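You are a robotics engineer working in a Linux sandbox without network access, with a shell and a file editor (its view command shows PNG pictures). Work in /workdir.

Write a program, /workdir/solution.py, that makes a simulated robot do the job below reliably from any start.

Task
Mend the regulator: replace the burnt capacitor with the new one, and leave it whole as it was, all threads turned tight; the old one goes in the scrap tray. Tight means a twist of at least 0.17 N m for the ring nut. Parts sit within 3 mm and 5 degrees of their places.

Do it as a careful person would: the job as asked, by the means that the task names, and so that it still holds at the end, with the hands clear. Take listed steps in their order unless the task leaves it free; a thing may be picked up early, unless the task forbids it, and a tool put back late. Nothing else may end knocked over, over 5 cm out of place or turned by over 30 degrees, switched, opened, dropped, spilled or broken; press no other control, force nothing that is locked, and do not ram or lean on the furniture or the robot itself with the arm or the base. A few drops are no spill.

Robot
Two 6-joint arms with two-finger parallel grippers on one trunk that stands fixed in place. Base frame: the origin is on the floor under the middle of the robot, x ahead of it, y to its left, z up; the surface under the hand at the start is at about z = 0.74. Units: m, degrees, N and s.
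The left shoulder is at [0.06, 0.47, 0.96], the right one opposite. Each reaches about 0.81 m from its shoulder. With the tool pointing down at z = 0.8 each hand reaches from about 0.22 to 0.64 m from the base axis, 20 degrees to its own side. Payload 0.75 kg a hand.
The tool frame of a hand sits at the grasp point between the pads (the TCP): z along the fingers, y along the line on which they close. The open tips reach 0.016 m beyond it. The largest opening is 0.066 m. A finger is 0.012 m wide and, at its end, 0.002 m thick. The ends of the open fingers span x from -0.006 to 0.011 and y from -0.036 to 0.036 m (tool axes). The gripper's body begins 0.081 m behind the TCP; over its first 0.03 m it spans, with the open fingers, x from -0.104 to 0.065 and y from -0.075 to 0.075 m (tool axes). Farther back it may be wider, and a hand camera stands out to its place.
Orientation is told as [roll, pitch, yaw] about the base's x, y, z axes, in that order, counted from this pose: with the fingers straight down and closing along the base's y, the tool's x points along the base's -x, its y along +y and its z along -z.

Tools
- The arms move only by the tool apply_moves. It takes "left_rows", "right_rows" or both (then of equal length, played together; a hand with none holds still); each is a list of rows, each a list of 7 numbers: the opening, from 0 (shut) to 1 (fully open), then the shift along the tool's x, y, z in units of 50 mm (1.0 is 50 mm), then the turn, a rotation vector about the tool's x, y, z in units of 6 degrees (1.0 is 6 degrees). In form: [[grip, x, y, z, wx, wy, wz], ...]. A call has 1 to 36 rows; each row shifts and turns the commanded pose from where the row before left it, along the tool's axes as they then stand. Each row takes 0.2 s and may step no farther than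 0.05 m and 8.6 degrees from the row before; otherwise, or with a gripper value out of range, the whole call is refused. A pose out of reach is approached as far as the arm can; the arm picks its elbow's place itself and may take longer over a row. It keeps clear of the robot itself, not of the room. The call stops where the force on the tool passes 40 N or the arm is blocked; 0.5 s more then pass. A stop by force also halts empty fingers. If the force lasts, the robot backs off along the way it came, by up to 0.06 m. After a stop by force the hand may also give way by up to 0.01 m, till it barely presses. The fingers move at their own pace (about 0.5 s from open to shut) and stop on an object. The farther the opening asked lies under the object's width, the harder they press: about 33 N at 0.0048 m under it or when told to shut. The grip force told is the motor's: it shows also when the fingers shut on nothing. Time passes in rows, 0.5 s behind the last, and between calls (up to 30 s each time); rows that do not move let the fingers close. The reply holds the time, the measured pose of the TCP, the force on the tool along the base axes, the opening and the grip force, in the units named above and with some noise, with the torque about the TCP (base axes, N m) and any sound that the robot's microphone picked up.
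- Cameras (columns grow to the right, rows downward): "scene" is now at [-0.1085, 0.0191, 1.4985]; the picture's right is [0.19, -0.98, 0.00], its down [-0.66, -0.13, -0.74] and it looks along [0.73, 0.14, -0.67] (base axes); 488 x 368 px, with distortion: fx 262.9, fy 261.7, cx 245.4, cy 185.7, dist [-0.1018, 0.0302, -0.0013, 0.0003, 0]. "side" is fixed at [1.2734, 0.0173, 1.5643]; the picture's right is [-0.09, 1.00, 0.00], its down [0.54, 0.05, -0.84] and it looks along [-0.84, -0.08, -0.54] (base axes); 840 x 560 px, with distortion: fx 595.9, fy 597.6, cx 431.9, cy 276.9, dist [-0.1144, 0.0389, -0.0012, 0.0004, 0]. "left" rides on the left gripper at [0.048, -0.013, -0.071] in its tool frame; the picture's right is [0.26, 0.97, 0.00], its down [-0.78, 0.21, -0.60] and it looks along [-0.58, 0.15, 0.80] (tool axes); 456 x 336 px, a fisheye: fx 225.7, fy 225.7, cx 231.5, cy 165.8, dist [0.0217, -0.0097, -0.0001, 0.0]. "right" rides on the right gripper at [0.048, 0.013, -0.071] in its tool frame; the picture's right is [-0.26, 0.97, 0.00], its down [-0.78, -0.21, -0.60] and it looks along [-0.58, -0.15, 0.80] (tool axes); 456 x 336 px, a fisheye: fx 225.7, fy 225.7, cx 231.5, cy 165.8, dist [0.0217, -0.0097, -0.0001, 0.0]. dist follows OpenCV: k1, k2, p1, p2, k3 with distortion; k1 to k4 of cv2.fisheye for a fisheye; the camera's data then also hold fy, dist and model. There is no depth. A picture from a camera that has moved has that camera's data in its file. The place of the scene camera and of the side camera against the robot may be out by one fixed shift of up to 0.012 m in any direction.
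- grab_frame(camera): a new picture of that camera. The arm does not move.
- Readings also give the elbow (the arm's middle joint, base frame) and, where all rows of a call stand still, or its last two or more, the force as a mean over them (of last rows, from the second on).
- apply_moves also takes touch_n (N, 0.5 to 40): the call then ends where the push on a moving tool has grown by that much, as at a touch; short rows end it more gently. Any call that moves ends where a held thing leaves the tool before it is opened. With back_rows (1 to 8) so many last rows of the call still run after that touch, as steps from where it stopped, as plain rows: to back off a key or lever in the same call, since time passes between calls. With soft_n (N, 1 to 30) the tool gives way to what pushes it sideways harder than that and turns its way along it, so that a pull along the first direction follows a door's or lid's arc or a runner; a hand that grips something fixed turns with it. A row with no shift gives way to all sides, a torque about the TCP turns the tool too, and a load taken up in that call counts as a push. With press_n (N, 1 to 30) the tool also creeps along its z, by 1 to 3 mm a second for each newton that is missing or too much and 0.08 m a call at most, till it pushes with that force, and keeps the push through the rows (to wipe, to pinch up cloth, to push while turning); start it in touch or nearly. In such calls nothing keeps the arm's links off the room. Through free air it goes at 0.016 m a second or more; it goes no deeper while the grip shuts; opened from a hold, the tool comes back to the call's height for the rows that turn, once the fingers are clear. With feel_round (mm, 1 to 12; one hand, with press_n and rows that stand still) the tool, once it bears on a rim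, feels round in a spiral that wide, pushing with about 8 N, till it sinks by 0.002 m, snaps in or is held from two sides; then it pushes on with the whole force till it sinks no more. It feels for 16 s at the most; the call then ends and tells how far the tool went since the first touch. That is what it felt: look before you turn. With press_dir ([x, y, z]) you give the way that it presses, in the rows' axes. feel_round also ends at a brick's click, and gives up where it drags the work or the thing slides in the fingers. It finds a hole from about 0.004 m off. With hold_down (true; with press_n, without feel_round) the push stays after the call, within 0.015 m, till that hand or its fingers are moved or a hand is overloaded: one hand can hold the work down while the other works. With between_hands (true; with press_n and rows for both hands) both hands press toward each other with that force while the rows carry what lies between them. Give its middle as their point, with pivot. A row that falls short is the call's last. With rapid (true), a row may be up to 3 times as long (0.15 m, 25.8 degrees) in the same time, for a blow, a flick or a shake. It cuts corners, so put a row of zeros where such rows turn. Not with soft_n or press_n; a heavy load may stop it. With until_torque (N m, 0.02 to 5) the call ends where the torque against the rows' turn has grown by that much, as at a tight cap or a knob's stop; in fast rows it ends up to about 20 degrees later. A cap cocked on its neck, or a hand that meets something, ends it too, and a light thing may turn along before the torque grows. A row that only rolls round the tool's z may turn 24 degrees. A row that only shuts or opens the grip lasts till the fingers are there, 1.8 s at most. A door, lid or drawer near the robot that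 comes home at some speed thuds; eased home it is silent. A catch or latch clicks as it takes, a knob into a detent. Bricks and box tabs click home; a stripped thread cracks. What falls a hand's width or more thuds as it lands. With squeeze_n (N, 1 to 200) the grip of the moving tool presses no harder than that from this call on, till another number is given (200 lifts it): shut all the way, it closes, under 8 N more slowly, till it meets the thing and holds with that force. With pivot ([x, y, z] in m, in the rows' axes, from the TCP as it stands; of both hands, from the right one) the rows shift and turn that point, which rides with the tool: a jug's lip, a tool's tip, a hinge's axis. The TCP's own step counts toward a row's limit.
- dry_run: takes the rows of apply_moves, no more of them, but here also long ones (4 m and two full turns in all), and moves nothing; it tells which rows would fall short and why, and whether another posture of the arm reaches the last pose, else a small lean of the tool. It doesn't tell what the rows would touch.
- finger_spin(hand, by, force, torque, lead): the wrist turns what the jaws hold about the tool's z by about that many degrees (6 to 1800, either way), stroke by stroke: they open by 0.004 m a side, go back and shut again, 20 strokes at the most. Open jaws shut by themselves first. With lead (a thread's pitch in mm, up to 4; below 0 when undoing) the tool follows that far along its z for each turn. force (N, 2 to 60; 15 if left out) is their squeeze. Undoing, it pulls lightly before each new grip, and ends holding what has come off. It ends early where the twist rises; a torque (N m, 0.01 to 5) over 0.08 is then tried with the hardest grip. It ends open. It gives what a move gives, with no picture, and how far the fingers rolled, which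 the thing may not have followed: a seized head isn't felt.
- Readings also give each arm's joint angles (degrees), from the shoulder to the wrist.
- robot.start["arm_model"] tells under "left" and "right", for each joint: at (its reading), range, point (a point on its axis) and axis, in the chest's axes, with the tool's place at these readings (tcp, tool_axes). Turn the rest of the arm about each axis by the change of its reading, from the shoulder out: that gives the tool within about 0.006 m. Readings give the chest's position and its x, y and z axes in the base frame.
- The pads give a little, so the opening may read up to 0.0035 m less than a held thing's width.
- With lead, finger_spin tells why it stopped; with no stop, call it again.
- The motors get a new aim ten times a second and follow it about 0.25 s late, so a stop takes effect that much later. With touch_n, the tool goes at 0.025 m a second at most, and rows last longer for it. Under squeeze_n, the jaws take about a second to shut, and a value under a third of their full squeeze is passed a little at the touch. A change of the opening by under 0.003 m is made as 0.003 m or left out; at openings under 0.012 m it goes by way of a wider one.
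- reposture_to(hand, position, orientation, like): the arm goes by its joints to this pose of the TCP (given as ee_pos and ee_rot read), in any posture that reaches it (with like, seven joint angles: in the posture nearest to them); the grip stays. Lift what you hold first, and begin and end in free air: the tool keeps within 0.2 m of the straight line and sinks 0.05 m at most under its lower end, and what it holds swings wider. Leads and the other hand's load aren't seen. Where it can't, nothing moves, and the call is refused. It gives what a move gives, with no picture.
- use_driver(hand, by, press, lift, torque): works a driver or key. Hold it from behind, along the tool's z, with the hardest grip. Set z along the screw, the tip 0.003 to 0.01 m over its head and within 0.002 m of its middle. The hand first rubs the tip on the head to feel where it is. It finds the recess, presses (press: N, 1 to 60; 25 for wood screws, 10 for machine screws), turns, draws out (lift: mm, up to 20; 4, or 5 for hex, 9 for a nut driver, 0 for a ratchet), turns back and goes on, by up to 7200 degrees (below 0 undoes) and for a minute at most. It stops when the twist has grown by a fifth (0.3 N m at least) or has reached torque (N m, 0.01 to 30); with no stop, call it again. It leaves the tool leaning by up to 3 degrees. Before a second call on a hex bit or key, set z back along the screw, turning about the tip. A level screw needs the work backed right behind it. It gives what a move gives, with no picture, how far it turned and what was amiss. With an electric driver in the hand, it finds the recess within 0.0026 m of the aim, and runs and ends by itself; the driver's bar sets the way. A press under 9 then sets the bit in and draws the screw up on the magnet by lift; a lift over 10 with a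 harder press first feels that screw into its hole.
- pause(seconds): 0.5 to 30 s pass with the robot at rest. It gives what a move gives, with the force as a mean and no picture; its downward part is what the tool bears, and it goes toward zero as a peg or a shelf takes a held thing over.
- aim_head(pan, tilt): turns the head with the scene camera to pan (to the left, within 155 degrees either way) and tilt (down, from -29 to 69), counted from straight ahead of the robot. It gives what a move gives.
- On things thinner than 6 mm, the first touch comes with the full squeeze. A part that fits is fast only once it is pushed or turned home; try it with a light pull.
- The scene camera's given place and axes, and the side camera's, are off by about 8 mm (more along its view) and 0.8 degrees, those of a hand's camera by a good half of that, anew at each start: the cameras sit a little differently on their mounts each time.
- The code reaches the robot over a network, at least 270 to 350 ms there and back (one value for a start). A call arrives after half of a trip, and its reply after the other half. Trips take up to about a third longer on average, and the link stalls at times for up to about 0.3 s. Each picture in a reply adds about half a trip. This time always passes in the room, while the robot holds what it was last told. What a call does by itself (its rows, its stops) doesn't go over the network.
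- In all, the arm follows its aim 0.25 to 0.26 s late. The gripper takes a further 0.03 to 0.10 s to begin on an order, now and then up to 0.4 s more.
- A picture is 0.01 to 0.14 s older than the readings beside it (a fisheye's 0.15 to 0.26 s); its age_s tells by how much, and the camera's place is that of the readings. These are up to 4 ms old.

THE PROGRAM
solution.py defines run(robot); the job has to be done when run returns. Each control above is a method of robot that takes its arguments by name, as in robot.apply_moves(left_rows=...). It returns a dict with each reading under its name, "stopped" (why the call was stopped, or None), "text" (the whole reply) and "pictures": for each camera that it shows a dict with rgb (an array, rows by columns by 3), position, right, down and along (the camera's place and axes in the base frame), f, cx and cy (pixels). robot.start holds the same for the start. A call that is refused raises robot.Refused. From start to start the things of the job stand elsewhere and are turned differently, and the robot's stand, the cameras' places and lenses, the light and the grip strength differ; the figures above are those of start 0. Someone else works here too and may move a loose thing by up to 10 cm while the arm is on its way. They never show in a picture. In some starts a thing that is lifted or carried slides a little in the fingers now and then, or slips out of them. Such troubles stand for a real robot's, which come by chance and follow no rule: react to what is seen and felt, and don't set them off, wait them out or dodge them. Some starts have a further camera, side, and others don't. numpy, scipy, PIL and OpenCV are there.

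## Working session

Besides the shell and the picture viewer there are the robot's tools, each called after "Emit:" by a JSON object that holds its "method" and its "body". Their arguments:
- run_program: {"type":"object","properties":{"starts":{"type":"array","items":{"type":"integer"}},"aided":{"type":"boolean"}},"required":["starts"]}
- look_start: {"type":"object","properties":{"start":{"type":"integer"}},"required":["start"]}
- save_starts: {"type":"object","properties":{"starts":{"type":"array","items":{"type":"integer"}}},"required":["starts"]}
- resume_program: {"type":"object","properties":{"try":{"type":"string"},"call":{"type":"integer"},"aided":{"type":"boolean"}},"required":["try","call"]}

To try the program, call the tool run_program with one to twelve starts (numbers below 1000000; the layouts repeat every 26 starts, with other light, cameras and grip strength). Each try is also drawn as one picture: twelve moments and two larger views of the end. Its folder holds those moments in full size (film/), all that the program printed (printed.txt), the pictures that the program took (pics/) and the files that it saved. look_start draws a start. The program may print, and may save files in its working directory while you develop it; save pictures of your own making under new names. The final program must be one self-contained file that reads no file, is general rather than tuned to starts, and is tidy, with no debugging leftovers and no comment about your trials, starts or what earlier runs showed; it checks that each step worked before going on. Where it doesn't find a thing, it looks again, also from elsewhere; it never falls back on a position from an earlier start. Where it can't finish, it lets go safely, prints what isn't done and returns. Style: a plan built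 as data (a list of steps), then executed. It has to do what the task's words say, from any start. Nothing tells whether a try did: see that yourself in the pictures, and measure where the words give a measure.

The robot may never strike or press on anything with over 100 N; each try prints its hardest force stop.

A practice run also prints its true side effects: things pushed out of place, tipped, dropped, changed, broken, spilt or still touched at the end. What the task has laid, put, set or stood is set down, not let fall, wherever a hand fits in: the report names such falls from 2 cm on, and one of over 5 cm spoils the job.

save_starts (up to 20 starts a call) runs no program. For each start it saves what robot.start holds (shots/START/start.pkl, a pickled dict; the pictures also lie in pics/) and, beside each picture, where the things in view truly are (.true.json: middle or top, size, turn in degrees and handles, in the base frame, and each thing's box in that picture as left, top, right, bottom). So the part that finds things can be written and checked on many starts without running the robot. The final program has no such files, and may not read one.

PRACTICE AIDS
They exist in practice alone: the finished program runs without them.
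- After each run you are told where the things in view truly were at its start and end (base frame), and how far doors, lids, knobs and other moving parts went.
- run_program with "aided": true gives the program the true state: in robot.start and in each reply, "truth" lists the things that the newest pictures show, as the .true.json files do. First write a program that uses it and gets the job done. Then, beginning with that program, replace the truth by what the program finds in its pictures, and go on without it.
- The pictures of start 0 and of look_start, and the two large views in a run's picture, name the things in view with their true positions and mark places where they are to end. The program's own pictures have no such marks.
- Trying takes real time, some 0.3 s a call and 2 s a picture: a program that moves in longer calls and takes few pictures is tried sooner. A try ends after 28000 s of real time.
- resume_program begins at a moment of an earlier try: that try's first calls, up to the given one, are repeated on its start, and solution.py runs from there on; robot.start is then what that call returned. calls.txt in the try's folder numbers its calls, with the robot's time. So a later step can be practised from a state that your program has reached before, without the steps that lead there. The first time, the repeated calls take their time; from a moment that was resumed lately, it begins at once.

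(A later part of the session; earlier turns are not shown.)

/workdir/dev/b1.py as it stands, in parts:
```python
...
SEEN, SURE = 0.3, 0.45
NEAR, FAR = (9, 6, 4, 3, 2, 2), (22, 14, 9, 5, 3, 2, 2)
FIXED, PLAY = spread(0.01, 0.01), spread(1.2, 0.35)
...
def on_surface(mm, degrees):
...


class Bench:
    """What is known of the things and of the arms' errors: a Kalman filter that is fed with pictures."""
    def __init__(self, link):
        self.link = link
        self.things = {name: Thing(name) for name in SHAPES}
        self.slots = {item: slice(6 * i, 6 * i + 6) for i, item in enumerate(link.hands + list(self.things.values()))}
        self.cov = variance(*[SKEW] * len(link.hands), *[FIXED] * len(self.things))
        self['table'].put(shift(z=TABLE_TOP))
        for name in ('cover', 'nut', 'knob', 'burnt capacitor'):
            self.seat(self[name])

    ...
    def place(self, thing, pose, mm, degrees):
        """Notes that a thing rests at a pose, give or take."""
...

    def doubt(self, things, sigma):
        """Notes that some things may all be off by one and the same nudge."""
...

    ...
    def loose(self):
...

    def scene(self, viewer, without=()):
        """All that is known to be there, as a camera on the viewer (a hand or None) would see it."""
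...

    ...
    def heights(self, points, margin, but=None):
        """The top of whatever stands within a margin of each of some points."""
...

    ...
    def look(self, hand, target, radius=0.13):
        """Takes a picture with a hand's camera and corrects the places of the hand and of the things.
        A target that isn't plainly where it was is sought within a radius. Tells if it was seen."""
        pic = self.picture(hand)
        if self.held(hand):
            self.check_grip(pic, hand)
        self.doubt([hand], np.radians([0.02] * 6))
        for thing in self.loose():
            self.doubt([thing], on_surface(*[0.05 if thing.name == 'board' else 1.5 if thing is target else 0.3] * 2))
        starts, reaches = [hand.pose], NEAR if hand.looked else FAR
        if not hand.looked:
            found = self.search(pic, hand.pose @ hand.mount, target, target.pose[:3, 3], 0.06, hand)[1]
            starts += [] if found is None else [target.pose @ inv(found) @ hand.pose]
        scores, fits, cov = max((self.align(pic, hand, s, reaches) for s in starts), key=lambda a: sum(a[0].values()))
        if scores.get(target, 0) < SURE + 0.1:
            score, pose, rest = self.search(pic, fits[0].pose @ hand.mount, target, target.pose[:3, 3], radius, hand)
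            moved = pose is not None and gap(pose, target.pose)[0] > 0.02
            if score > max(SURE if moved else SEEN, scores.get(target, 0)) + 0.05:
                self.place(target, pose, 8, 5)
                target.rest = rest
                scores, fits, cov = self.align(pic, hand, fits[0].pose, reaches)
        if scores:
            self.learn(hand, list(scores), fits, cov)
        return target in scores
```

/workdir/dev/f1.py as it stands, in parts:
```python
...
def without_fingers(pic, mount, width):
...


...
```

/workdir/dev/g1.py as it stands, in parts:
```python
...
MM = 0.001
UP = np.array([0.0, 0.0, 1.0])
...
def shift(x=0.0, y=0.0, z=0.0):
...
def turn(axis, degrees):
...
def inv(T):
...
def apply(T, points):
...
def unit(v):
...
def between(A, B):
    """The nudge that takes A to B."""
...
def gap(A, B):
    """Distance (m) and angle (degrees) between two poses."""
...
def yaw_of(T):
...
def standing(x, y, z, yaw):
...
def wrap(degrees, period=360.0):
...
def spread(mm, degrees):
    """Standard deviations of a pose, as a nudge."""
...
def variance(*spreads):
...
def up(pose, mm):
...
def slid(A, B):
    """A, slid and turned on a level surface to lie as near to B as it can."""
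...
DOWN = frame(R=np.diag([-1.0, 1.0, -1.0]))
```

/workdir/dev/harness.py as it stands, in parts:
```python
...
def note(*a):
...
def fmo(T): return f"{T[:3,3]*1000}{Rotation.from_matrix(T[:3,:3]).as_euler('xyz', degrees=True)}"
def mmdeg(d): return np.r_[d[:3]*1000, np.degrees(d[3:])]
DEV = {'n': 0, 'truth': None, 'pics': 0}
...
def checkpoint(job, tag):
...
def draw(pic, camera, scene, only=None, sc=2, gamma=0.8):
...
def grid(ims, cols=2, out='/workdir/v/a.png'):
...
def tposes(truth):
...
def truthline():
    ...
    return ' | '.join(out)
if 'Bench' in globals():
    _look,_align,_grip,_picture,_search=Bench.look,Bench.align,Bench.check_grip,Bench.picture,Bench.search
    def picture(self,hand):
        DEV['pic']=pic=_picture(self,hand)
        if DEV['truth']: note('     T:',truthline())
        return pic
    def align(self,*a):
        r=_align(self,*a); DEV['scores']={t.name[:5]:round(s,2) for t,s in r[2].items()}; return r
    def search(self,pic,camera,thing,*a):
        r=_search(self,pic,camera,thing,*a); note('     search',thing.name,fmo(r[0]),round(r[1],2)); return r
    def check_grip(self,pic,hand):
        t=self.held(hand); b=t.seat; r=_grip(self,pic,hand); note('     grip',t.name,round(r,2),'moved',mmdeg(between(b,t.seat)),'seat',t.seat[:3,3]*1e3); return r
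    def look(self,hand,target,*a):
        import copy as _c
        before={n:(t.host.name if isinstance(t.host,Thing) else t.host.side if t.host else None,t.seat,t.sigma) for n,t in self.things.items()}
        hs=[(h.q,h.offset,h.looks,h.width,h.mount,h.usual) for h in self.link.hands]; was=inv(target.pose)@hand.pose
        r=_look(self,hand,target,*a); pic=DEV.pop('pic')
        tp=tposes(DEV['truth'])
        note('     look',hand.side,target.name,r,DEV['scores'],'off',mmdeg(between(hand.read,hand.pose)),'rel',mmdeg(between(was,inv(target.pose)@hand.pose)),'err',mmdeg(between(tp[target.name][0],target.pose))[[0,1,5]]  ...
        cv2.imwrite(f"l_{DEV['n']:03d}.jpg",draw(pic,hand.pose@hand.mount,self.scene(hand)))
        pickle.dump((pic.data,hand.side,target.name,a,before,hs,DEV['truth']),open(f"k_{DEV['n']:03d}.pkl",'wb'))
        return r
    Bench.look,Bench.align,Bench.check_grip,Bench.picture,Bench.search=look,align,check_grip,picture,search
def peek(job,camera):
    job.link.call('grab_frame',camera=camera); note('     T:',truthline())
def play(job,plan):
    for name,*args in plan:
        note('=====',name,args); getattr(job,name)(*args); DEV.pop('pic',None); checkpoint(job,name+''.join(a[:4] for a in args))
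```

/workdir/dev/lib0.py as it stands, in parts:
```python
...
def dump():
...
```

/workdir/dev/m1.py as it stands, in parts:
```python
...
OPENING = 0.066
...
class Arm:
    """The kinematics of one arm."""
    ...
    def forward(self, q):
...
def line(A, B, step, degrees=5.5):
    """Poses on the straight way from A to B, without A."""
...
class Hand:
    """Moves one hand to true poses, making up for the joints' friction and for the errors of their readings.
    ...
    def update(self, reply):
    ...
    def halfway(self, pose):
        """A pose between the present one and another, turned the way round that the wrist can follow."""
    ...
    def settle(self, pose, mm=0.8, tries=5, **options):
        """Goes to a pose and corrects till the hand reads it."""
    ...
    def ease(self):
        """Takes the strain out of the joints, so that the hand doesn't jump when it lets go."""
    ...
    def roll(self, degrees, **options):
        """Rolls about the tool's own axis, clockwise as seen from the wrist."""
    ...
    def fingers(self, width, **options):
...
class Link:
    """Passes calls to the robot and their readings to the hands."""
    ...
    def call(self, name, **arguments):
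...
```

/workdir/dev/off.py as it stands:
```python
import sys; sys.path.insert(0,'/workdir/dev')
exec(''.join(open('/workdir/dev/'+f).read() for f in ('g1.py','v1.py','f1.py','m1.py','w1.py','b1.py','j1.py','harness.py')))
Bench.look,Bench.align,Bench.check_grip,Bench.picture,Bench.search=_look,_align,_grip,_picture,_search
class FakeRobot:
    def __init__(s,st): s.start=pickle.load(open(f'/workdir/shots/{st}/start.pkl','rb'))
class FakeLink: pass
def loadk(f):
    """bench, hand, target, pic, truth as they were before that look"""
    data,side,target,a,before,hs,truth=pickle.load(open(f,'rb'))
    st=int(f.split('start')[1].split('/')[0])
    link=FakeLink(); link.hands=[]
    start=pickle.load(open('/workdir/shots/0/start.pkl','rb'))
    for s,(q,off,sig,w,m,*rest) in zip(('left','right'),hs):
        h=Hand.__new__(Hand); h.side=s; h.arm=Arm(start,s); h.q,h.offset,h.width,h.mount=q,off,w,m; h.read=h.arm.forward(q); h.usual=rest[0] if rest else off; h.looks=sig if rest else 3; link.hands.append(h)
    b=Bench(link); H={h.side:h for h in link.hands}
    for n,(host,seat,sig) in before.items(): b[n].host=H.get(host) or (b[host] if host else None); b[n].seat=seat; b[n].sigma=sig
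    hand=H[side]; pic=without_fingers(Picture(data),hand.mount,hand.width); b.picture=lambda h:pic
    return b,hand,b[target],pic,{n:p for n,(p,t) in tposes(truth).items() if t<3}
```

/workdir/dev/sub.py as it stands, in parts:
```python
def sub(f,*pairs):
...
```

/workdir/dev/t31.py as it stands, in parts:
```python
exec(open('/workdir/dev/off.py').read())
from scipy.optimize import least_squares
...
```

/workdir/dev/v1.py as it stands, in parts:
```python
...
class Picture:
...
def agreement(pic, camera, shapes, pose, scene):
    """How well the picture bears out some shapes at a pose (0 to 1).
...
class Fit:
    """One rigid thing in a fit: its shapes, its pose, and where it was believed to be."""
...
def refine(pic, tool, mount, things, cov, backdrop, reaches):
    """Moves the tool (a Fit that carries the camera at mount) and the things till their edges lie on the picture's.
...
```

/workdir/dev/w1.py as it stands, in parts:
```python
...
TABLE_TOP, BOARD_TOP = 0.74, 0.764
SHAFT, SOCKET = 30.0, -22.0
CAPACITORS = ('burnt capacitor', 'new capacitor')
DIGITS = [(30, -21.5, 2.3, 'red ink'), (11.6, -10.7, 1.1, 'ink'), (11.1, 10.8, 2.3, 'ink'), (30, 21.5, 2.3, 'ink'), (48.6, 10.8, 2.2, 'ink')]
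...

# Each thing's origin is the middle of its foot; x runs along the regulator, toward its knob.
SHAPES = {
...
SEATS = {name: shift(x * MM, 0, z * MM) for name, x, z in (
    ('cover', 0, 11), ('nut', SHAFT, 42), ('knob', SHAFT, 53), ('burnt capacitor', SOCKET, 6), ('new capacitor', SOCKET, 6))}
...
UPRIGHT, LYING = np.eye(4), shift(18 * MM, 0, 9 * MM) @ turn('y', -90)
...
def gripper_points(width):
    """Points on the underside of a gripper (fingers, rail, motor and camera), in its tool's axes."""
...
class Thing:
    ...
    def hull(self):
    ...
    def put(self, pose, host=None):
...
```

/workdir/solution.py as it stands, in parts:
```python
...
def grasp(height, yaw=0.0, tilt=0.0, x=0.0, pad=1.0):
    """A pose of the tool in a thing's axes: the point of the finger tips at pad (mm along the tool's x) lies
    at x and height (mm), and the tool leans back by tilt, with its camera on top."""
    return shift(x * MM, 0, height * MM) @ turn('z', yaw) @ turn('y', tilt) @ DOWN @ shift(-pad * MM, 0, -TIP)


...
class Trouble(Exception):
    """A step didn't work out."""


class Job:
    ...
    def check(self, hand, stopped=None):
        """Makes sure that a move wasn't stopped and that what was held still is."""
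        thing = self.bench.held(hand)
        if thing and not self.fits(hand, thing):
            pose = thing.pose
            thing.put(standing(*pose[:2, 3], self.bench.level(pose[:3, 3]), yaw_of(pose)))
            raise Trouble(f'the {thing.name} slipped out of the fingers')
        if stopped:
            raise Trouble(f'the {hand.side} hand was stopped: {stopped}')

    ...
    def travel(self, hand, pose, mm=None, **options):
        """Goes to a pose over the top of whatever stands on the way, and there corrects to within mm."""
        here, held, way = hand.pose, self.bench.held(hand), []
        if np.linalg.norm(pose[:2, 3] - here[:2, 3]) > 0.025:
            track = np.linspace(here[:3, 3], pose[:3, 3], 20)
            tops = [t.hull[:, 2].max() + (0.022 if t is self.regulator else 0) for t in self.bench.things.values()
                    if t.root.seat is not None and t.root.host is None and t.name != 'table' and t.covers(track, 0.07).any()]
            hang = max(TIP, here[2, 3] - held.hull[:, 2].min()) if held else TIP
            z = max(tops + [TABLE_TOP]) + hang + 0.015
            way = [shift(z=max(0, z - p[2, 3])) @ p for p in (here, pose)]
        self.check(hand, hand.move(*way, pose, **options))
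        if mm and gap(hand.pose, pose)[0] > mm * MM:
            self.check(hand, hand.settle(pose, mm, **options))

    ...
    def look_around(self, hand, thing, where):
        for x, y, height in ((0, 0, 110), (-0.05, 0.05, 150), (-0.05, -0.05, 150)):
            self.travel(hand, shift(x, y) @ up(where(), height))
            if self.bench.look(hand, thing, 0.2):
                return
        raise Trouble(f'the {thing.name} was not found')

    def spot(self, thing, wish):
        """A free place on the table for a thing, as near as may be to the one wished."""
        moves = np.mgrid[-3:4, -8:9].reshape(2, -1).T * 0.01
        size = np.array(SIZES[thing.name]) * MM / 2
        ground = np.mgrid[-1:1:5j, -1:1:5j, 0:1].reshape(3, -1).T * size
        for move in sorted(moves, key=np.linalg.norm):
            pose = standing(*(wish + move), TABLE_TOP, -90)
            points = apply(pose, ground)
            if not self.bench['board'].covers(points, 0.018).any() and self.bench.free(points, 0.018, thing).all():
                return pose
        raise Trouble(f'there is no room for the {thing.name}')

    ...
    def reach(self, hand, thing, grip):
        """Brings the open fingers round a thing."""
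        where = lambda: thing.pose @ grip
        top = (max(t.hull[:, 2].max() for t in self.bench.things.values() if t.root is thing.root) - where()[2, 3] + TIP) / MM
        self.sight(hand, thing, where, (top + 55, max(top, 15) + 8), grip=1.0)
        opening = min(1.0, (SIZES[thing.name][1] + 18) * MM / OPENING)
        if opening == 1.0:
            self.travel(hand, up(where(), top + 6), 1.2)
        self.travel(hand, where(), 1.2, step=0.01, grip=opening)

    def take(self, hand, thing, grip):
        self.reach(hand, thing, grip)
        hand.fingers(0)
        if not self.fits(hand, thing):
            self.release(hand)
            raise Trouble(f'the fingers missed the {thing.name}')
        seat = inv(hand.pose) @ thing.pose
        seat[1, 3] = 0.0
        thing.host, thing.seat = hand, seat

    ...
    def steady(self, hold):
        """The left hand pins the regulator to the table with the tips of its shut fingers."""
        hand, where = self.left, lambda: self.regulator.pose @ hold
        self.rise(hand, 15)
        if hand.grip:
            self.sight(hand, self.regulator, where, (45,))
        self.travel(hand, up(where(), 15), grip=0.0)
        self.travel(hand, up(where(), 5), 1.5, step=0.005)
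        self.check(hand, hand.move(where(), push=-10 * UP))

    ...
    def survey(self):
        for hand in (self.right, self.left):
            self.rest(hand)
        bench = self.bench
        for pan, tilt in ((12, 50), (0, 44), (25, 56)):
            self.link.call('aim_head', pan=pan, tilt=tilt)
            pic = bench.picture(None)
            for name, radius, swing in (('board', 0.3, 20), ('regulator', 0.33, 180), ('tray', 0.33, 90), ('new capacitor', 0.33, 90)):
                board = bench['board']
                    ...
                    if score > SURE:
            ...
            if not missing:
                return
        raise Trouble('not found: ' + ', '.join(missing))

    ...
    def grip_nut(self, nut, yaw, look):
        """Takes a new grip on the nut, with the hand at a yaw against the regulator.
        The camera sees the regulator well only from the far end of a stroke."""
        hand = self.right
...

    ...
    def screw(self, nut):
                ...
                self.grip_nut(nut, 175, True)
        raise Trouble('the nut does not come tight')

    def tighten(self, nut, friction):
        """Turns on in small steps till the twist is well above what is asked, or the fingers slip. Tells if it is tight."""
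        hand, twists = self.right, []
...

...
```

```bash
cd /workdir; cat > dev/j1.py <<'EOF'


# ---------------------------------------------------------------- the job

TIP = 16 * MM
PITCH, THREAD, TIGHT = 1.5, 9.0, 0.17
STROKE = (-12, 130)  # yaws of the hand against the regulator; farther round, its motor would meet the other hand
LANDING = {'new capacitor': 5, 'cover': 20, 'nut': 9, 'knob': 9}
LIFTS = {'knob': (28, 0.002), 'nut': (24, 0.004), 'cover': (62, 0.006), 'burnt capacitor': (28, 0.002), 'new capacitor': (28, 0.002)}
PUSHES = {'new capacitor': (2, 6, 11, 16, 22), 'cover': (2, 3, 5), 'nut': (2,), 'knob': (2, 6, 11, 16, 22)}
SPOTS = {'regulator': (0.315, -0.02), 'knob': (0.295, -0.145), 'nut': (0.295, -0.2), 'cover': (0.295, -0.3)}
PARKED = {'left': standing(0.30, 0.38, 0.98, 45) @ DOWN, 'right': standing(0.30, -0.32, 0.98, -45) @ DOWN}
SIDES = ('right', 'left')


def grasp(height, yaw=0.0, tilt=0.0, x=0.0, pad=1.0):
    """A pose of the tool in a thing's axes: the point of the finger tips at pad (mm along the tool's x) lies
    at x and height (mm), and the tool leans back by tilt, with its camera on top."""
    return shift(x * MM, 0, height * MM) @ turn('z', yaw) @ turn('y', tilt) @ DOWN @ shift(-pad * MM, 0, -TIP)


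def by_its_sides(height):
    return [(side, grasp(height, yaw, tilt, 3)) for tilt in (10, 25) for side in SIDES[::-1] for yaw in (180, 0)]


# The ways to take each thing, as (hand, grasp), the best first.
GRASPS = {
    'regulator': by_its_sides(18), 'open regulator': by_its_sides(4),
    'knob': [('right', grasp(3.5, yaw, 15, pad=2)) for yaw in (0, 45, 90)],
    'nut': [('right', grasp(2, yaw)) for yaw in range(0, 360, 45)],
    'cover': [('right', grasp(15, yaw)) for yaw in (0, 180)],
    'capacitor': [(side, grasp(22, yaw, tilt, pad=4)) for tilt in (35, 42) for side in SIDES for yaw in (0, 180)],
    'lying capacitor': [(side, inv(LYING) @ grasp(4, yaw, tilt, pad=3)) for tilt in (0, 30) for side in SIDES for yaw in (0, 180)],
}
# Where the left hand pins the regulator down while a part is worked on, and from where it watches the cover go on.
HOLDS = {'knob': grasp(42, 180, 48, 2, -1), 'nut': grasp(42, 180, 48, -48, -1), 'capacitor': grasp(14, 180, 48, -45, -1)}
WATCH = grasp(60, 180, 55, -95, -1)


def kind(thing):
    return thing.name.split()[-1]


class Trouble(Exception):
    """A step didn't work out."""


class Job:
    """The steps of the job. Each starts from what is known, so that it can be run again after some trouble."""

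    def __init__(self, robot):
        self.link = Link(robot)
        self.left, self.right = self.link.hands
        self.bench = Bench(self.link)
        self.regulator = self.bench['regulator']
        self.home = self.workplace = self.lost = None

    # ---- moving

    def other(self, hand):
        return self.left if hand is self.right else self.right

    def fits(self, hand, thing):
        return -4.5 * MM < hand.width - thing.size[1] < 2 * MM

    def check(self, hand, stopped=None):
        """Makes sure that a move wasn't stopped and that what was held still is."""
        thing = self.bench.held(hand)
        if thing and stopped:
            self.link.call('pause', seconds=0.5)
        if thing and not self.fits(hand, thing):
            point = thing.pose[:3, 3]
            self.bench.place(thing, slid(standing(*point[:2], self.bench.level(point), -90) @ thing.rest, thing.pose), 10, 10)
            self.lost = hand, thing
            raise Trouble(f'the {thing.name} slipped out of the fingers')
        if stopped:
            raise Trouble(f'the {hand.side} hand was stopped: {stopped}')

    def headroom(self, pose, points, margin, but=None):
        """How far some points of a tool at a pose stay above all that is within a margin of them."""
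        points = apply(pose, points)
        return (points[:, 2] - self.bench.heights(points, margin, but)).min()

    def travel(self, hand, pose, mm=None, **options):
        """Goes to a pose over the top of whatever stands on the way, and there corrects to within mm."""
        here, held, way = hand.pose, self.bench.held(hand), []
        if np.linalg.norm(pose[:2, 3] - here[:2, 3]) > 0.025 or gap(here, pose)[1] > 20:
            way = [here, hand.halfway(pose), pose]
            points = np.vstack([gripper_points(OPENING), *([apply(inv(here), held.hull)] if held else [])])
            track = [here] + line(way[0], way[1], 0.02) + line(way[1], way[2], 0.02)
            z = max(p[2, 3] - self.headroom(p, points, 0.035) for p in track) + 0.015
            way = [shift(z=max(0, z - p[2, 3])) @ p for p in way]
        self.check(hand, hand.move(*way, pose, **options))
        if mm and gap(hand.pose, pose)[0] > mm * MM:
            self.check(hand, hand.settle(pose, mm, **options))

    def rise(self, hand, mm, step=0.01):
        self.check(hand, hand.move(up(hand.pose, mm), step=step))

    def park(self, hand):
        if not self.bench.held(hand) and gap(hand.pose, PARKED[hand.side])[0] > 0.03:
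            self.rise(hand, 25)
            self.travel(hand, PARKED[hand.side], grip=1.0)

    # ---- looking

    def sight(self, hand, thing, where, views):
        """Looks at a thing from poses behind and above where() (both in mm), and makes sure that it is still there."""
        was = thing.pose
        for back, height in views:
            self.travel(hand, up(where() @ shift(z=-back * MM), height), grip=None if self.bench.held(hand) else 1.0)
            if not self.bench.look(hand, thing):
                self.lost = hand, thing
                raise Trouble(f'the {thing.name} is not where it was')
            dist, angle = gap(was, thing.pose)
            if dist > 0.035 or angle > 15:
                raise Trouble(f'the {thing.name} has been moved')

    def locate(self, hand, thing):
        """Looks for a lost thing: on its own seat, if it was lost there, then all around from several sides."""
        bench, pose, grip = self.bench, thing.pose, None if self.bench.held(hand) else 1.0
        seat = self.regulator.pose @ SEATS.get(thing.name, shift(1.0))
        if np.linalg.norm(seat[:2, 3] - pose[:2, 3]) < 0.02:
            self.travel(hand, up(seat @ grasp(0, 0 if hand is self.right else 180, 15), 75), grip=grip)
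            bench.seat(thing)
            if bench.inspect(hand, thing) > SURE:
                return
            bench.place(thing, pose, 10, 10)
        ray = (pose[:3, 3] - hand.arm.shoulder)[:2]
        for back, side, height in ((0.03, 0, 0.13), (0.12, 0.07, 0.17), (0.12, -0.07, 0.17), (-0.06, 0, 0.17)):
            view = standing(*hand.arm.shoulder[:2], TABLE_TOP + height, np.degrees(np.arctan2(ray[1], ray[0])))
            view = view @ shift(min(np.linalg.norm(ray) - back, 0.52), side) @ DOWN
            if gap(view, self.other(hand).pose)[0] < 0.28:
                self.park(self.other(hand))
            self.travel(hand, view, grip=grip)
            if bench.look(hand, thing, 0.2):
                return
        raise Trouble(f'the {thing.name} was not found')

    # ---- taking and leaving

    def spots(self, thing, wish):
        """Free and level places for a thing that is turned as the regulator is, the nearest to a wish first."""
        ground = np.mgrid[-1:1:5j, -1:1:5j, 0:1].reshape(3, -1).T * thing.size / 2
        for move in sorted(np.mgrid[-3:4, -8:9].reshape(2, -1).T * 0.01, key=np.linalg.norm):
            pose = standing(*(wish + move), self.bench.level(np.r_[wish + move, 0]), -90)
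            points = apply(pose, ground)
            if (self.bench.heights(points, 0.018, thing) < pose[2, 3] + MM).all() and (self.bench.level(points) == pose[2, 3]).all():
                yield pose

    def spot(self, thing):
        pose = next(self.spots(thing, SPOTS[thing.name]), None)
        if pose is None:
            raise Trouble(f'there is no room for the {thing.name}')
        return pose

    def choose(self, thing, pose, grasps, goals):
        """The least strain with which a free hand can take a thing from a pose to one of some goals, that hand and its grasp."""
        options = [(np.inf, None, None)]
        for side, grip in grasps:
            hand = getattr(self, side)
            if not self.bench.held(hand) and (pose @ grip)[2, 2] < -0.5:
                cramped = self.headroom(pose @ grip, gripper_points(thing.size[1] + 18 * MM), 0.004, thing) < 0
                strain = max(0.96, hand.strain(pose @ grip), min(hand.strain(goal @ grip) for goal in goals))
                options.append((strain + 0.5 * cramped, hand, grip))
        return min(options, key=lambda option: option[0])

    def reach(self, hand, thing, grip):
        """Brings the open fingers round a thing."""
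        where = lambda: thing.pose @ grip
        top = (thing.hull[:, 2].max() - apply(where(), [0, 0, TIP])[2]) / MM
        self.sight(hand, thing.root, where, ((40, top + 15), (0, max(top, 15) + 8)))
        opening = min(1.0, (thing.size[1] + 18 * MM) / OPENING)
        if opening == 1.0:
            self.travel(hand, up(where(), top + 6), 1.2)
        self.travel(hand, where(), 1.2, step=0.01, grip=opening)

    def shut_on(self, hand, thing):
        hand.fingers(0)
        if not self.fits(hand, thing):
            raise Trouble(f'the fingers missed the {thing.name}')

    def grab(self, hand, thing):
        self.shut_on(hand, thing)
        thing.put(thing.pose, hand)
        thing.seat[1, 3] = 0.0

    def take(self, thing, grasps, goals):
        """Picks up a loose thing so that it can be brought to one of some goals."""
        strain, hand, grip = self.choose(thing, thing.pose, grasps, goals)
        if strain > 1.1:
            self.lost = self.right if thing.pose[1, 3] < 0 else self.left, thing
            raise Trouble(f'no hand can take the {thing.name} where it lies')
        if gap(thing.pose, self.other(hand).pose)[0] < 0.26:
            self.park(self.other(hand))
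        self.reach(hand, thing, grip)
        if thing is self.regulator and self.home is None:
            self.home = thing.pose
        self.grab(hand, thing)
        self.rise(hand, 18, step=0.005)

    def easiest(self, thing, goals):
        return min(goals, key=lambda goal: thing.host.strain(goal @ inv(thing.seat)))

    def release(self, hand, mm=30):
        hand.ease()
        hand.fingers(hand.width + 0.014)
        self.rise(hand, mm)

    def set_down(self, thing, pose, mm=2.5):
        """Lowers a held thing till it rests at a pose, and lets go."""
        hand, where = thing.host, pose @ inv(thing.seat)
        self.travel(hand, up(where, 10), mm)
        self.check(hand, hand.move(up(where, -3), step=0.004))
        if abs(thing.pose[2, 3] - pose[2, 3]) > 0.008:
            raise Trouble(f'the {thing.name} did not come down where it should')
        self.bench.place(thing, slid(pose, thing.pose), 2, 2)
        self.release(hand)

    def steady(self, hold):
        """The left hand pins the regulator to the table with the tips of its shut fingers."""
        hand, where = self.left, lambda: self.regulator.pose @ hold
        if gap(hand.pose, where())[0] > 0.007:
            self.rise(hand, 15)
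            self.sight(hand, self.regulator, where, ((0, 45),))
            self.travel(hand, up(where(), 15), grip=0.0)
            self.travel(hand, up(where(), 5), 1.5, step=0.005)
        self.check(hand, hand.move(where(), push=-10 * UP))

    # ---- the nut

    def nut_pose(self, yaw):
        return self.bench['nut'].pose @ grasp(2, yaw)

    def grip_nut(self, yaw, look):
        """Takes a new grip on the nut, with the hand at a yaw against the regulator.
        The camera sees the regulator well only from the far end of a stroke."""
        hand, was = self.right, self.regulator.pose
        now = wrap(yaw_of(inv(was) @ hand.pose @ DOWN) - 60) + 60
        if not hand.grip:
            hand.ease()
            hand.fingers(0.037)
        seen = not (look and now > 100 > yaw) or self.bench.look(hand, self.regulator)
        if abs(now - yaw) > 8:
            self.check(hand, hand.roll(now - yaw))
        if look and yaw > 100:
            seen = self.bench.look(hand, self.regulator)
        if not seen or gap(was, self.regulator.pose)[1] > 8:
            raise Trouble('the regulator did not stay in place')
        self.check(hand, hand.settle(self.nut_pose(yaw), 1.5, 3))
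        self.shut_on(hand, self.bench['nut'])

    def wind(self, degrees):
        """Notes that the nut was turned up its thread. Gives its height above its seat (mm)."""
        nut = self.bench['nut']
        height = np.clip((nut.seat - SEATS['nut'])[2, 3] / MM + degrees / 360 * PITCH, 0, THREAD)
        self.bench.seat(nut, height)
        return height

    def unscrew(self):
        hand, (near, far) = self.right, STROKE
        for stroke in range(int((THREAD - self.wind(0)) / PITCH * 360 / (far - near)) + 3):
            self.grip_nut(near, stroke % 4 == 1)
            self.check(hand, hand.roll(near - far))
            self.wind(far - near)
        self.grip_nut(0, False)

    def screw(self):
        """Runs the nut down stroke by stroke, then tightens it."""
        hand, (near, far), idle = self.right, STROKE, [0.05]
        for stroke in range(24):
            snug = hand.roll(far - near, until_torque=0.08)
            height = self.wind(wrap(yaw_of(inv(self.regulator.pose) @ hand.pose @ DOWN) - 60) + 60 - far)
            if not snug:
                idle.append(hand.torque[2])
            self.grip_nut(far, stroke % 4 == 0 or snug)
            if snug:
                self.steady(HOLDS['nut'])
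                if self.tighten(np.clip(np.median(idle), 0.03, 0.08)):
                    if height > 2.5:
                        raise Trouble('the nut has jammed on its way down')
                    return self.wind(-720)
                self.wind(-60)
                self.grip_nut(far, True)
        raise Trouble('the nut does not come tight')

    def tighten(self, friction):
        """Turns on in small steps till the twist is well above what is asked, or the fingers slip. Tells if it is tight."""
        hand, twists = self.right, []
        for _ in range(10):
            self.check(hand, hand.roll(6))
            if not self.fits(hand, self.bench['nut']):
                return False
            twists.append(hand.torque[2] - friction)
            if len(twists) > 2 and np.mean(twists[-3:]) > TIGHT + 0.08:
                return True
        return np.mean(twists[-5:]) > TIGHT + 0.03

    # ---- getting hold of the parts

    def detach(self, part):
        """Takes a part off the regulator, with the right hand."""
        hand = self.right
        if kind(part) in HOLDS:
            self.steady(HOLDS[kind(part)])
        else:
            self.park(self.left)
        self.reach(hand, part, GRASPS[kind(part)][0][1])
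        if part.name == 'nut':
            self.unscrew()
        self.grab(hand, part)
        low = hand.pose
        self.rise(hand, *LIFTS[part.name])
        if not self.bench.look(hand, self.regulator, 0) and part.name == 'nut':
            hand.move(low, step=0.004)
            self.bench.seat(part, THREAD - PITCH)
            raise Trouble('the nut has not come free')

    def turn_about(self, part, goals):
        """Lays a capacitor that has fallen over so that a hand can take it by its top end."""
        places = (spot @ turn('z', yaw) @ LYING for spot in itertools.islice(self.spots(part, part.pose[:2, 3]), 0, None, 9) for yaw in range(0, 360, 30))
        places = list(itertools.islice((p for p in places if self.choose(part, p, GRASPS['capacitor'], goals)[0] < 1), 6))
        if not places:
            raise Trouble(f'there is no room for the {part.name}')
        if part.host is None:
            self.take(part, GRASPS['lying capacitor'], places)
        self.set_down(part, self.easiest(part, places))

    def seats(self, part):
        """The poses in which a part sits rightly on the regulator."""
        yaws = {'capacitor': (0, 180), 'nut': range(0, 360, 45)}.get(kind(part), (0,))
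        return [self.regulator.pose @ SEATS[part.name] @ turn('z', yaw) for yaw in yaws]

    def in_tray(self, part):
        """Poses in which a part rests on the tray's floor."""
        middle = self.bench['tray'].pose[:3, 3] + 4 * MM * UP
        return [standing(*middle - 0.015 * unit((middle - hand.arm.shoulder) * [1, 1, 0]), yaw) @ part.rest
                for hand in self.link.hands for yaw in range(-180, 180, 10)]

    # ---- the steps

    def survey(self):
        """Finds the things with the head's camera."""
        bench, names = self.bench, ('board', 'regulator', 'tray', 'new capacitor')
        for hand in (self.right, self.left):
            self.park(hand)
        for pan, tilt in ((12, 50), (0, 44), (25, 56)):
            self.link.call('aim_head', pan=pan, tilt=tilt)
            pic, board = bench.picture(None), bench['board']
            for thing in (bench[name] for name in names):
                if thing.seat is None and (thing is board or board.seat is not None):
                    middle, level = (np.array([0.55, 0.1]), TABLE_TOP) if thing is board else (board.pose[:2, 3], BOARD_TOP)
                    score, pose, rest = bench.search(pic, pic.told, thing, middle, 0.33, None, [level])
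                    if score > SURE:
                        bench.place(thing, pose, 6, 3)
                        thing.rest = rest
            missing = [name for name in names if bench[name].seat is None]
            if not missing:
                return bench.doubt(bench.loose(), on_surface(13, 0.01))
        raise Trouble('not found: ' + ', '.join(missing))

    def carry(self, goal, mm):
        thing = self.regulator
        if thing.host is None:
            whole = self.bench['knob'].host is thing
            self.take(thing, GRASPS['regulator' if whole else 'open regulator'], [goal()])
        self.sight(thing.host, self.bench['board'], lambda: goal() @ inv(thing.seat), ((0, 25),))
        self.set_down(thing, goal(), mm)

    def bring(self):
        """Stands the regulator on the table, where both hands can work on it."""
        thing = self.regulator
        if self.workplace is None or thing.host or (np.array(gap(thing.pose, self.workplace)) > (0.03, 12)).any():
            self.carry(lambda: self.spot(thing), 2.5)
            self.workplace = thing.pose

    def remove(self, name):
        """Takes a part off and lays it aside, or in the tray if it is the burnt one."""
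        part, burnt = self.bench[name], name == 'burnt capacitor'
        goals = lambda: self.in_tray(part) if burnt else [self.spot(part)]
        if part.host is self.regulator:
            self.bring()
            self.detach(part)
        elif part.host is None:
            self.take(part, GRASPS['lying capacitor' if burnt else name], goals())
        if burnt:
            self.sight(part.host, self.bench['tray'], lambda: self.easiest(part, goals()) @ inv(part.seat), ((0, 60),))
        self.set_down(part, self.easiest(part, goals()))
        if burnt:
            part.seat = None

    def refit(self, name):
        """Puts a part in its place on the regulator and makes it fast."""
        part, bench = self.bench[name], self.bench
        self.bring()
        if part.host is self.regulator:
            self.detach(part)
        elif part.host is None:
            if kind(part) == 'capacitor' and self.choose(part, part.pose, GRASPS['capacitor'], self.seats(part))[0] > 1:
                self.turn_about(part, self.seats(part))
            self.take(part, GRASPS[kind(part)], self.seats(part))
        hand = part.host
        yaw = yaw_of(inv(self.regulator.pose) @ self.easiest(part, self.seats(part)))
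        where = lambda: self.regulator.pose @ SEATS[name] @ turn('z', yaw) @ inv(part.seat)
        landing = LANDING[name]
        if name == 'cover':
            self.sight(self.left, self.regulator, lambda: self.regulator.pose @ WATCH, ((0, 0),))
            for height in (45, 30):
                self.travel(hand, up(where(), height), 2.0)
                bench.look(self.left, self.regulator, 0)
        elif name == 'nut':
            self.steady(HOLDS['nut'])
            yaw = STROKE[1] - yaw_of(inv(part.seat) @ DOWN)
            self.sight(hand, self.regulator, where, ((0, landing + 45), (0, landing + 18)))
        else:
            self.park(self.other(hand))
            self.sight(hand, self.regulator, where, ((0, landing + 45), (0, landing + 15)))
        if name == 'nut':
            self.travel(hand, up(where(), 25), 1.2)
        self.travel(hand, up(where(), landing + 5), 0.8, step=0.003)
        self.press(hand, part, where)
        bench.seat(part, THREAD * (name == 'nut'))
        if name == 'nut':
            self.screw()
        self.release(hand, 45)
        self.approve(hand, part)

    def press(self, hand, part, where):
        """Pushes a held part down onto its seat with rising force, till it snaps home or lies on it."""
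        depth = THREAD * MM * (part.name == 'nut')
        for force in PUSHES[part.name]:
            goal = where()
            goal[2, 3] = max(goal[2, 3] + depth, hand.pose[2, 3] - 0.009)
            self.check(hand, hand.move(goal, step=0.002, push=-force * UP))
            if 'snap' in self.link.heard:
                return
        if part.name == 'cover':
            self.bench.look(self.left, self.regulator, 0)
        if part.name not in ('cover', 'nut') or hand.pose[2, 3] - where()[2, 3] - depth > 0.003:
            raise Trouble(f'the {part.name} does not go home')

    def approve(self, hand, part):
        """Makes sure by a picture that a part sits in its place."""
        score = self.bench.inspect(hand, part)
        d = between(SEATS[part.name], part.seat)
        if score > SURE and (part.name == 'knob' and abs(d[5]) > np.radians(3.5) or part.name == 'cover' and d[2] > 0.004):
            raise Trouble(f'the {part.name} sits awry')
        self.bench.seat(part)

    def replace(self):
        """Puts the regulator back where it was."""
        if self.regulator.host is None:
            self.park(self.right)
        self.carry(lambda: self.home, 1.0)

    def withdraw(self):
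        for hand in self.link.hands:
            self.park(hand)

    # ---- trouble

    def recover(self):
        """Lifts the hands clear of the work, and finds again what was lost."""
        for hand in (self.right, self.left):
            if not hand.grip and hand.width > 0.005 and not self.bench.held(hand):
                self.release(hand)
            elif self.headroom(hand.pose, gripper_points(hand.width), 0.01) < 0.01:
                self.rise(hand, 30)
        if self.lost:
            self.locate(*self.lost)
            self.lost = None

    def attempt(self, step, *arguments, tries=7):
        """Runs a step till it has worked. Tells if it has."""
        for again in range(tries):
            try:
                if again:
                    self.recover()
                getattr(self, step)(*arguments)
                return True
            except (Trouble, self.link.robot.Refused) as trouble:
                print(f'{" ".join((step, *arguments))}: {trouble}')
        return False

    def let_go(self):
        """Sets down what is still held and takes the hands away."""
        for hand in self.link.hands:
            thing = self.bench.held(hand)
            if thing:
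                self.set_down(thing, next(self.spots(thing, SPOTS.get(thing.name, SPOTS['knob'])), thing.pose) @ thing.rest)
        self.withdraw()


PLAN = [
    ('survey',), ('bring',),
    ('remove', 'knob'), ('remove', 'nut'), ('remove', 'cover'), ('remove', 'burnt capacitor'),
    ('refit', 'new capacitor'), ('refit', 'cover'), ('refit', 'nut'), ('refit', 'knob'),
    ('replace',), ('withdraw',),
]


def run(robot):
    job = Job(robot)
    for done, step in enumerate(PLAN):
        if not job.attempt(*step):
            job.lost = None
            job.attempt('let_go', tries=3)
            print('Not done: ' + ', '.join(' '.join(step) for step in PLAN[done:]))
            return
    print('The regulator is mended.')
EOF
python - <<'EOF'
import sys; sys.path.insert(0,'/workdir/dev')
from sub import sub
sub('b1.py','''        pic = self.picture(hand)
        if self.held(hand):''','''        self.latest = pic = self.picture(hand)
        if self.held(hand):''',"if scores.get(target, 0) < SURE + 0.1:","if radius and scores.get(target, 0) < SURE + 0.1:",
"        self.link = link\n","        self.link, self.latest = link, None\n")
open('/workdir/dev/b1.py','a').write('''
    def inspect(self, hand, part):
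        """Finds how a part sits on the regulator. Gives its agreement with the picture."""
        regulator, seat = part.host, part.seat
        self.look(hand, regulator, 0)
        part.host, part.seat = None, None
        backdrop, camera, tries = self.scene(hand), hand.pose @ hand.mount, []
        for mm in (0, 8):
            fit = Fit(part.shapes, regulator.pose @ up(seat, mm))
            refine(self.latest, Fit(None, camera), np.eye(4), [fit], variance(FIXED, spread((1, 1, 3), (0.5, 0.5, 10))), backdrop, NEAR)
            tries.append((agreement(self.latest, camera, fit.shapes, fit.pose, backdrop + [(fit.shapes, fit.pose)]) - 0.01 * mm, fit.pose))
        score, pose = max(tries, key=lambda t: t[0])
        part.put(pose, regulator)
        return score
''')
s=open('/workdir/dev/harness.py').read()
a=s.index("if 'Bench' in globals():")
s=s[:a]+'''if 'Bench' in globals():
    _look,_align,_grip,_picture,_search,_inspect=Bench.look,Bench.align,Bench.check_grip,Bench.picture,Bench.search,Bench.inspect
    def picture(self,hand):
        pic=_picture(self,hand)
        if DEV['truth']: note('     T:',truthline())
        return pic
    def align(self,*a):
        r=_align(self,*a); DEV['scores']={t.name[:5]:round(s,2) for t,s in r[0].items()}; return r
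    def search(self,pic,camera,thing,*a):
        t0=time.process_time(); r=_search(self,pic,camera,thing,*a); note('     search',thing.name,None if r[1] is None else fmo(r[1]@inv(r[2])),round(r[0],2),'lying' if r[1] is not None and r[2][2,2]<.5 else '',f'{time.process_time()-t0:.1f}s'); return r
    def check_grip(self,pic,hand):
        t=self.held(hand); b=t.seat; r=_grip(self,pic,hand); note('     grip',t.name,round(r,2),'moved',mmdeg(between(b,t.seat)),'seat',t.seat[:3,3]*1e3); return r
    def inspect(self,hand,part):
        r=_inspect(self,hand,part); note('     inspect',part.name,round(r,2),mmdeg(between(SEATS[part.name],part.seat))); return r
    def look(self,hand,target,*a):
        before={n:(t.host.name if isinstance(t.host,Thing) else t.host.side if t.host else None,t.seat,t.rest) for n,t in self.things.items()}
        hs=[(h.q,h.offset,h.looked,h.width,h.mount,h.skew) for h in self.link.hands]; was=inv(target.pose)@hand.pose; cov=self.cov.copy()
        r=_look(self,hand,target,*a); pic=self.latest
        tp=tposes(DEV['truth'])
        note('     look',hand.side,target.name,r,DEV['scores'],'eps',mmdeg(between(hand.arm.forward(hand.q+hand.skew),hand.pose)),'rel',mmdeg(between(was,inv(target.pose)@hand.pose)),'err',mmdeg(between(tp[target.name][0],target.pose))[[0,1,5]] if target.name in tp else '')
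        cv2.imwrite(f"l_{DEV['n']:03d}.jpg",draw(pic,hand.pose@hand.mount,self.scene(hand)))
        pickle.dump((pic.data,hand.side,target.name,a,before,hs,DEV['truth'],cov),open(f"k_{DEV['n']:03d}.pkl",'wb'))
        return r
    Bench.look,Bench.align,Bench.check_grip,Bench.picture,Bench.search,Bench.inspect=look,align,check_grip,picture,search,inspect
    _attempt,_recover=Job.attempt,Job.recover
    def attempt(self,step,*a,**k):
        note('=====',step,a)
        try: r=_attempt(self,step,*a,**k)
        except Exception: note(traceback.format_exc()); raise
        self.bench.latest=None; checkpoint(self,step+''.join(x[:4] for x in a)); return r
    def recover(self):
        self.bench.latest=None; checkpoint(self,'trouble'); _recover(self)
    Job.attempt,Job.recover=attempt,recover
    def print(*a): note('!!!!',*a); builtins.print(f"#{DEV['n']}",*a)
def peek(job,camera):
    job.link.call('grab_frame',camera=camera); note('     T:',truthline())
def play(job,plan):
    for step in plan:
        if not job.attempt(*step): return print('NOT DONE',step)
'''
open('/workdir/dev/harness.py','w').write(s)
open('/workdir/dev/off.py','w').write('''import sys; sys.path.insert(0,'/workdir/dev')
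exec(''.join(open('/workdir/dev/'+f).read() for f in ('g1.py','v1.py','f1.py','m1.py','w1.py','b1.py','j1.py','harness.py')))
Bench.look,Bench.align,Bench.check_grip,Bench.picture,Bench.search,Bench.inspect=_look,_align,_grip,_picture,_search,_inspect
print=builtins.print
class FakeRobot:
    def __init__(s,st): s.start=pickle.load(open(f'/workdir/shots/{st}/start.pkl','rb'))
class FakeLink: pass
START=pickle.load(open('/workdir/shots/0/start.pkl','rb'))
def loadk(f):
    """bench, hand, target, pic, truth as they were before that look"""
    data,side,target,a,before,hs,truth,*cov=pickle.load(open(f,'rb'))
    link=FakeLink(); link.hands=[]
    for s,(q,off,looked,w,m,*rest) in zip(('left','right'),hs):
        h=Hand.__new__(Hand); h.side=s; h.arm=Arm(START,s); h.q,h.offset,h.width,h.mount=q,off,w,m; h.read=h.arm.forward(q); h.skew=rest[0] if cov else off; h.looked=looked if cov else True; link.hands.append(h)
    b=Bench(link); H={h.side:h for h in link.hands}
    for n,(host,seat,rest) in before.items():
        b[n].host=H.get(host) or (b[host] if host else None); b[n].seat=seat
        if cov: b[n].rest=rest
        elif host is None and seat is not None: b.place(b[n],seat,2,2)
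    if cov: b.cov=cov[0]
    else: b.cov[:12,:12]*=0.02
    hand=H[side]; pic=without_fingers(Picture(data),hand.mount,hand.width); b.picture=lambda h:pic
    return b,hand,b[target],pic,{n:p for n,(p,t) in tposes(truth).items() if t<3}
''')
EOF
cat > dev/t32.py <<'EOF'
exec(open('/workdir/dev/off.py').read())
ims=[]
for f in sys.argv[1:]:
    b,hand,target,pic,tp=loadk(f); t0=time.time(); sc={}
    def al(*a): r=_align(b,*a); sc.clear(); sc.update({t.name[:5]:round(s,2) for t,s in r[0].items()}); return r
    def se(*a): r=_search(b,*a); print('   search',round(r[0],2),None if r[1] is None else fmo(r[1]@inv(r[2])), r[1] is not None and r[2][2,2]<.5); return r
    b.align,b.search=al,se
    ok=b.look(hand,target); print(f[-22:],target.name,ok,sc,fmo(target.pose),f'{time.time()-t0:.1f}s')
    ims.append(draw(pic,hand.pose@hand.mount,b.scene(hand),sc=1))
grid(ims,3)
EOF
python dev/t32.py runs/028_start2/k_2{12,14,16,18,20,22}.pkl runs/028_start6/k_{449,480,493}.pkl
```

```text
   search 0.66 [474.5  20.9 764. ][  0.    0.  -90.9] False
s/028_start2/k_212.pkl new capacitor True {'board': 0.54, 'tray': 0.81, 'regul': 0.52, 'nut': 0.84, 'knob': 0.83, 'new c': 0.56} [474.4  20.9 766. ][ -0.   0. -91.] 5.6s
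   search 0.79 [470.5 118.4 764. ][   0.    0. -104.] True
s/028_start2/k_214.pkl new capacitor True {'board': 0.67, 'tray': 0.78, 'regul': 0.51, 'nut': 0.85, 'knob': 0.81, 'new c': 0.69} [475.6 134.3 773. ][ 176.9  -90.  -101.1] 12.4s
   search 0.7 [470.5 117.7 764. ][   0.     0.  -104.8] True
s/028_start2/k_216.pkl new capacitor True {'board': 0.59, 'tray': 0.87, 'regul': 0.54, 'new c': 0.55} [466.2 100.3 773. ][140.6 -90.  114.6] 6.8s
   search 0.74 [471.  117.5 764. ][   0.     0.  -104.8] True
s/028_start2/k_218.pkl new capacitor True {'board': 0.6, 'tray': 0.82, 'regul': 0.48, 'new c': 0.57} [466.6 100.2 773. ][153.4 -90.  101.6] 3.9s
   search 0.7 [470.8 117.6 764. ][   0.     0.  -104.9] True
s/028_start2/k_220.pkl new capacitor True {'board': 0.61, 'tray': 0.86, 'regul': 0.51, 'new c': 0.54} [466.4 100.4 773. ][145.4 -90.  109.7] 6.6s
   search 0.65 [470.7 116.9 764. ][   0.     0.  -104.8] True
s/028_start2/k_222.pkl new capacitor True {'board': 0.61, 'regul': 0.52, 'new c': 0.51} [466.5  99.9 773. ][157.3 -90.   97.8] 11.6s
   search 0.7 [318.7 -25.8 740. ][   0.     0.  -111.3] False
s/028_start6/k_449.pkl regulator True {'board': 0.64, 'tray': 0.61, 'regul': 0.7} [318.3 -25.  740. ][   0.    -0.  -111.4] 32.7s
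   search 0.71 [297.6 -24.  740. ][  0.   0. -72.] False
s/028_start6/k_480.pkl regulator True {'board': 0.62, 'tray': 0.65, 'regul': 0.7} [298.  -23.9 740. ][  0.    0.  -72.3] 36.2s
   search 0.7 [ 234.7 -134.9  740. ][  0.    0.  -26.8] False
s/028_start6/k_493.pkl knob True {'knob': 0.7} [ 234.9 -135.   740. ][  0.   -0.  -27.8] 3.8s
```

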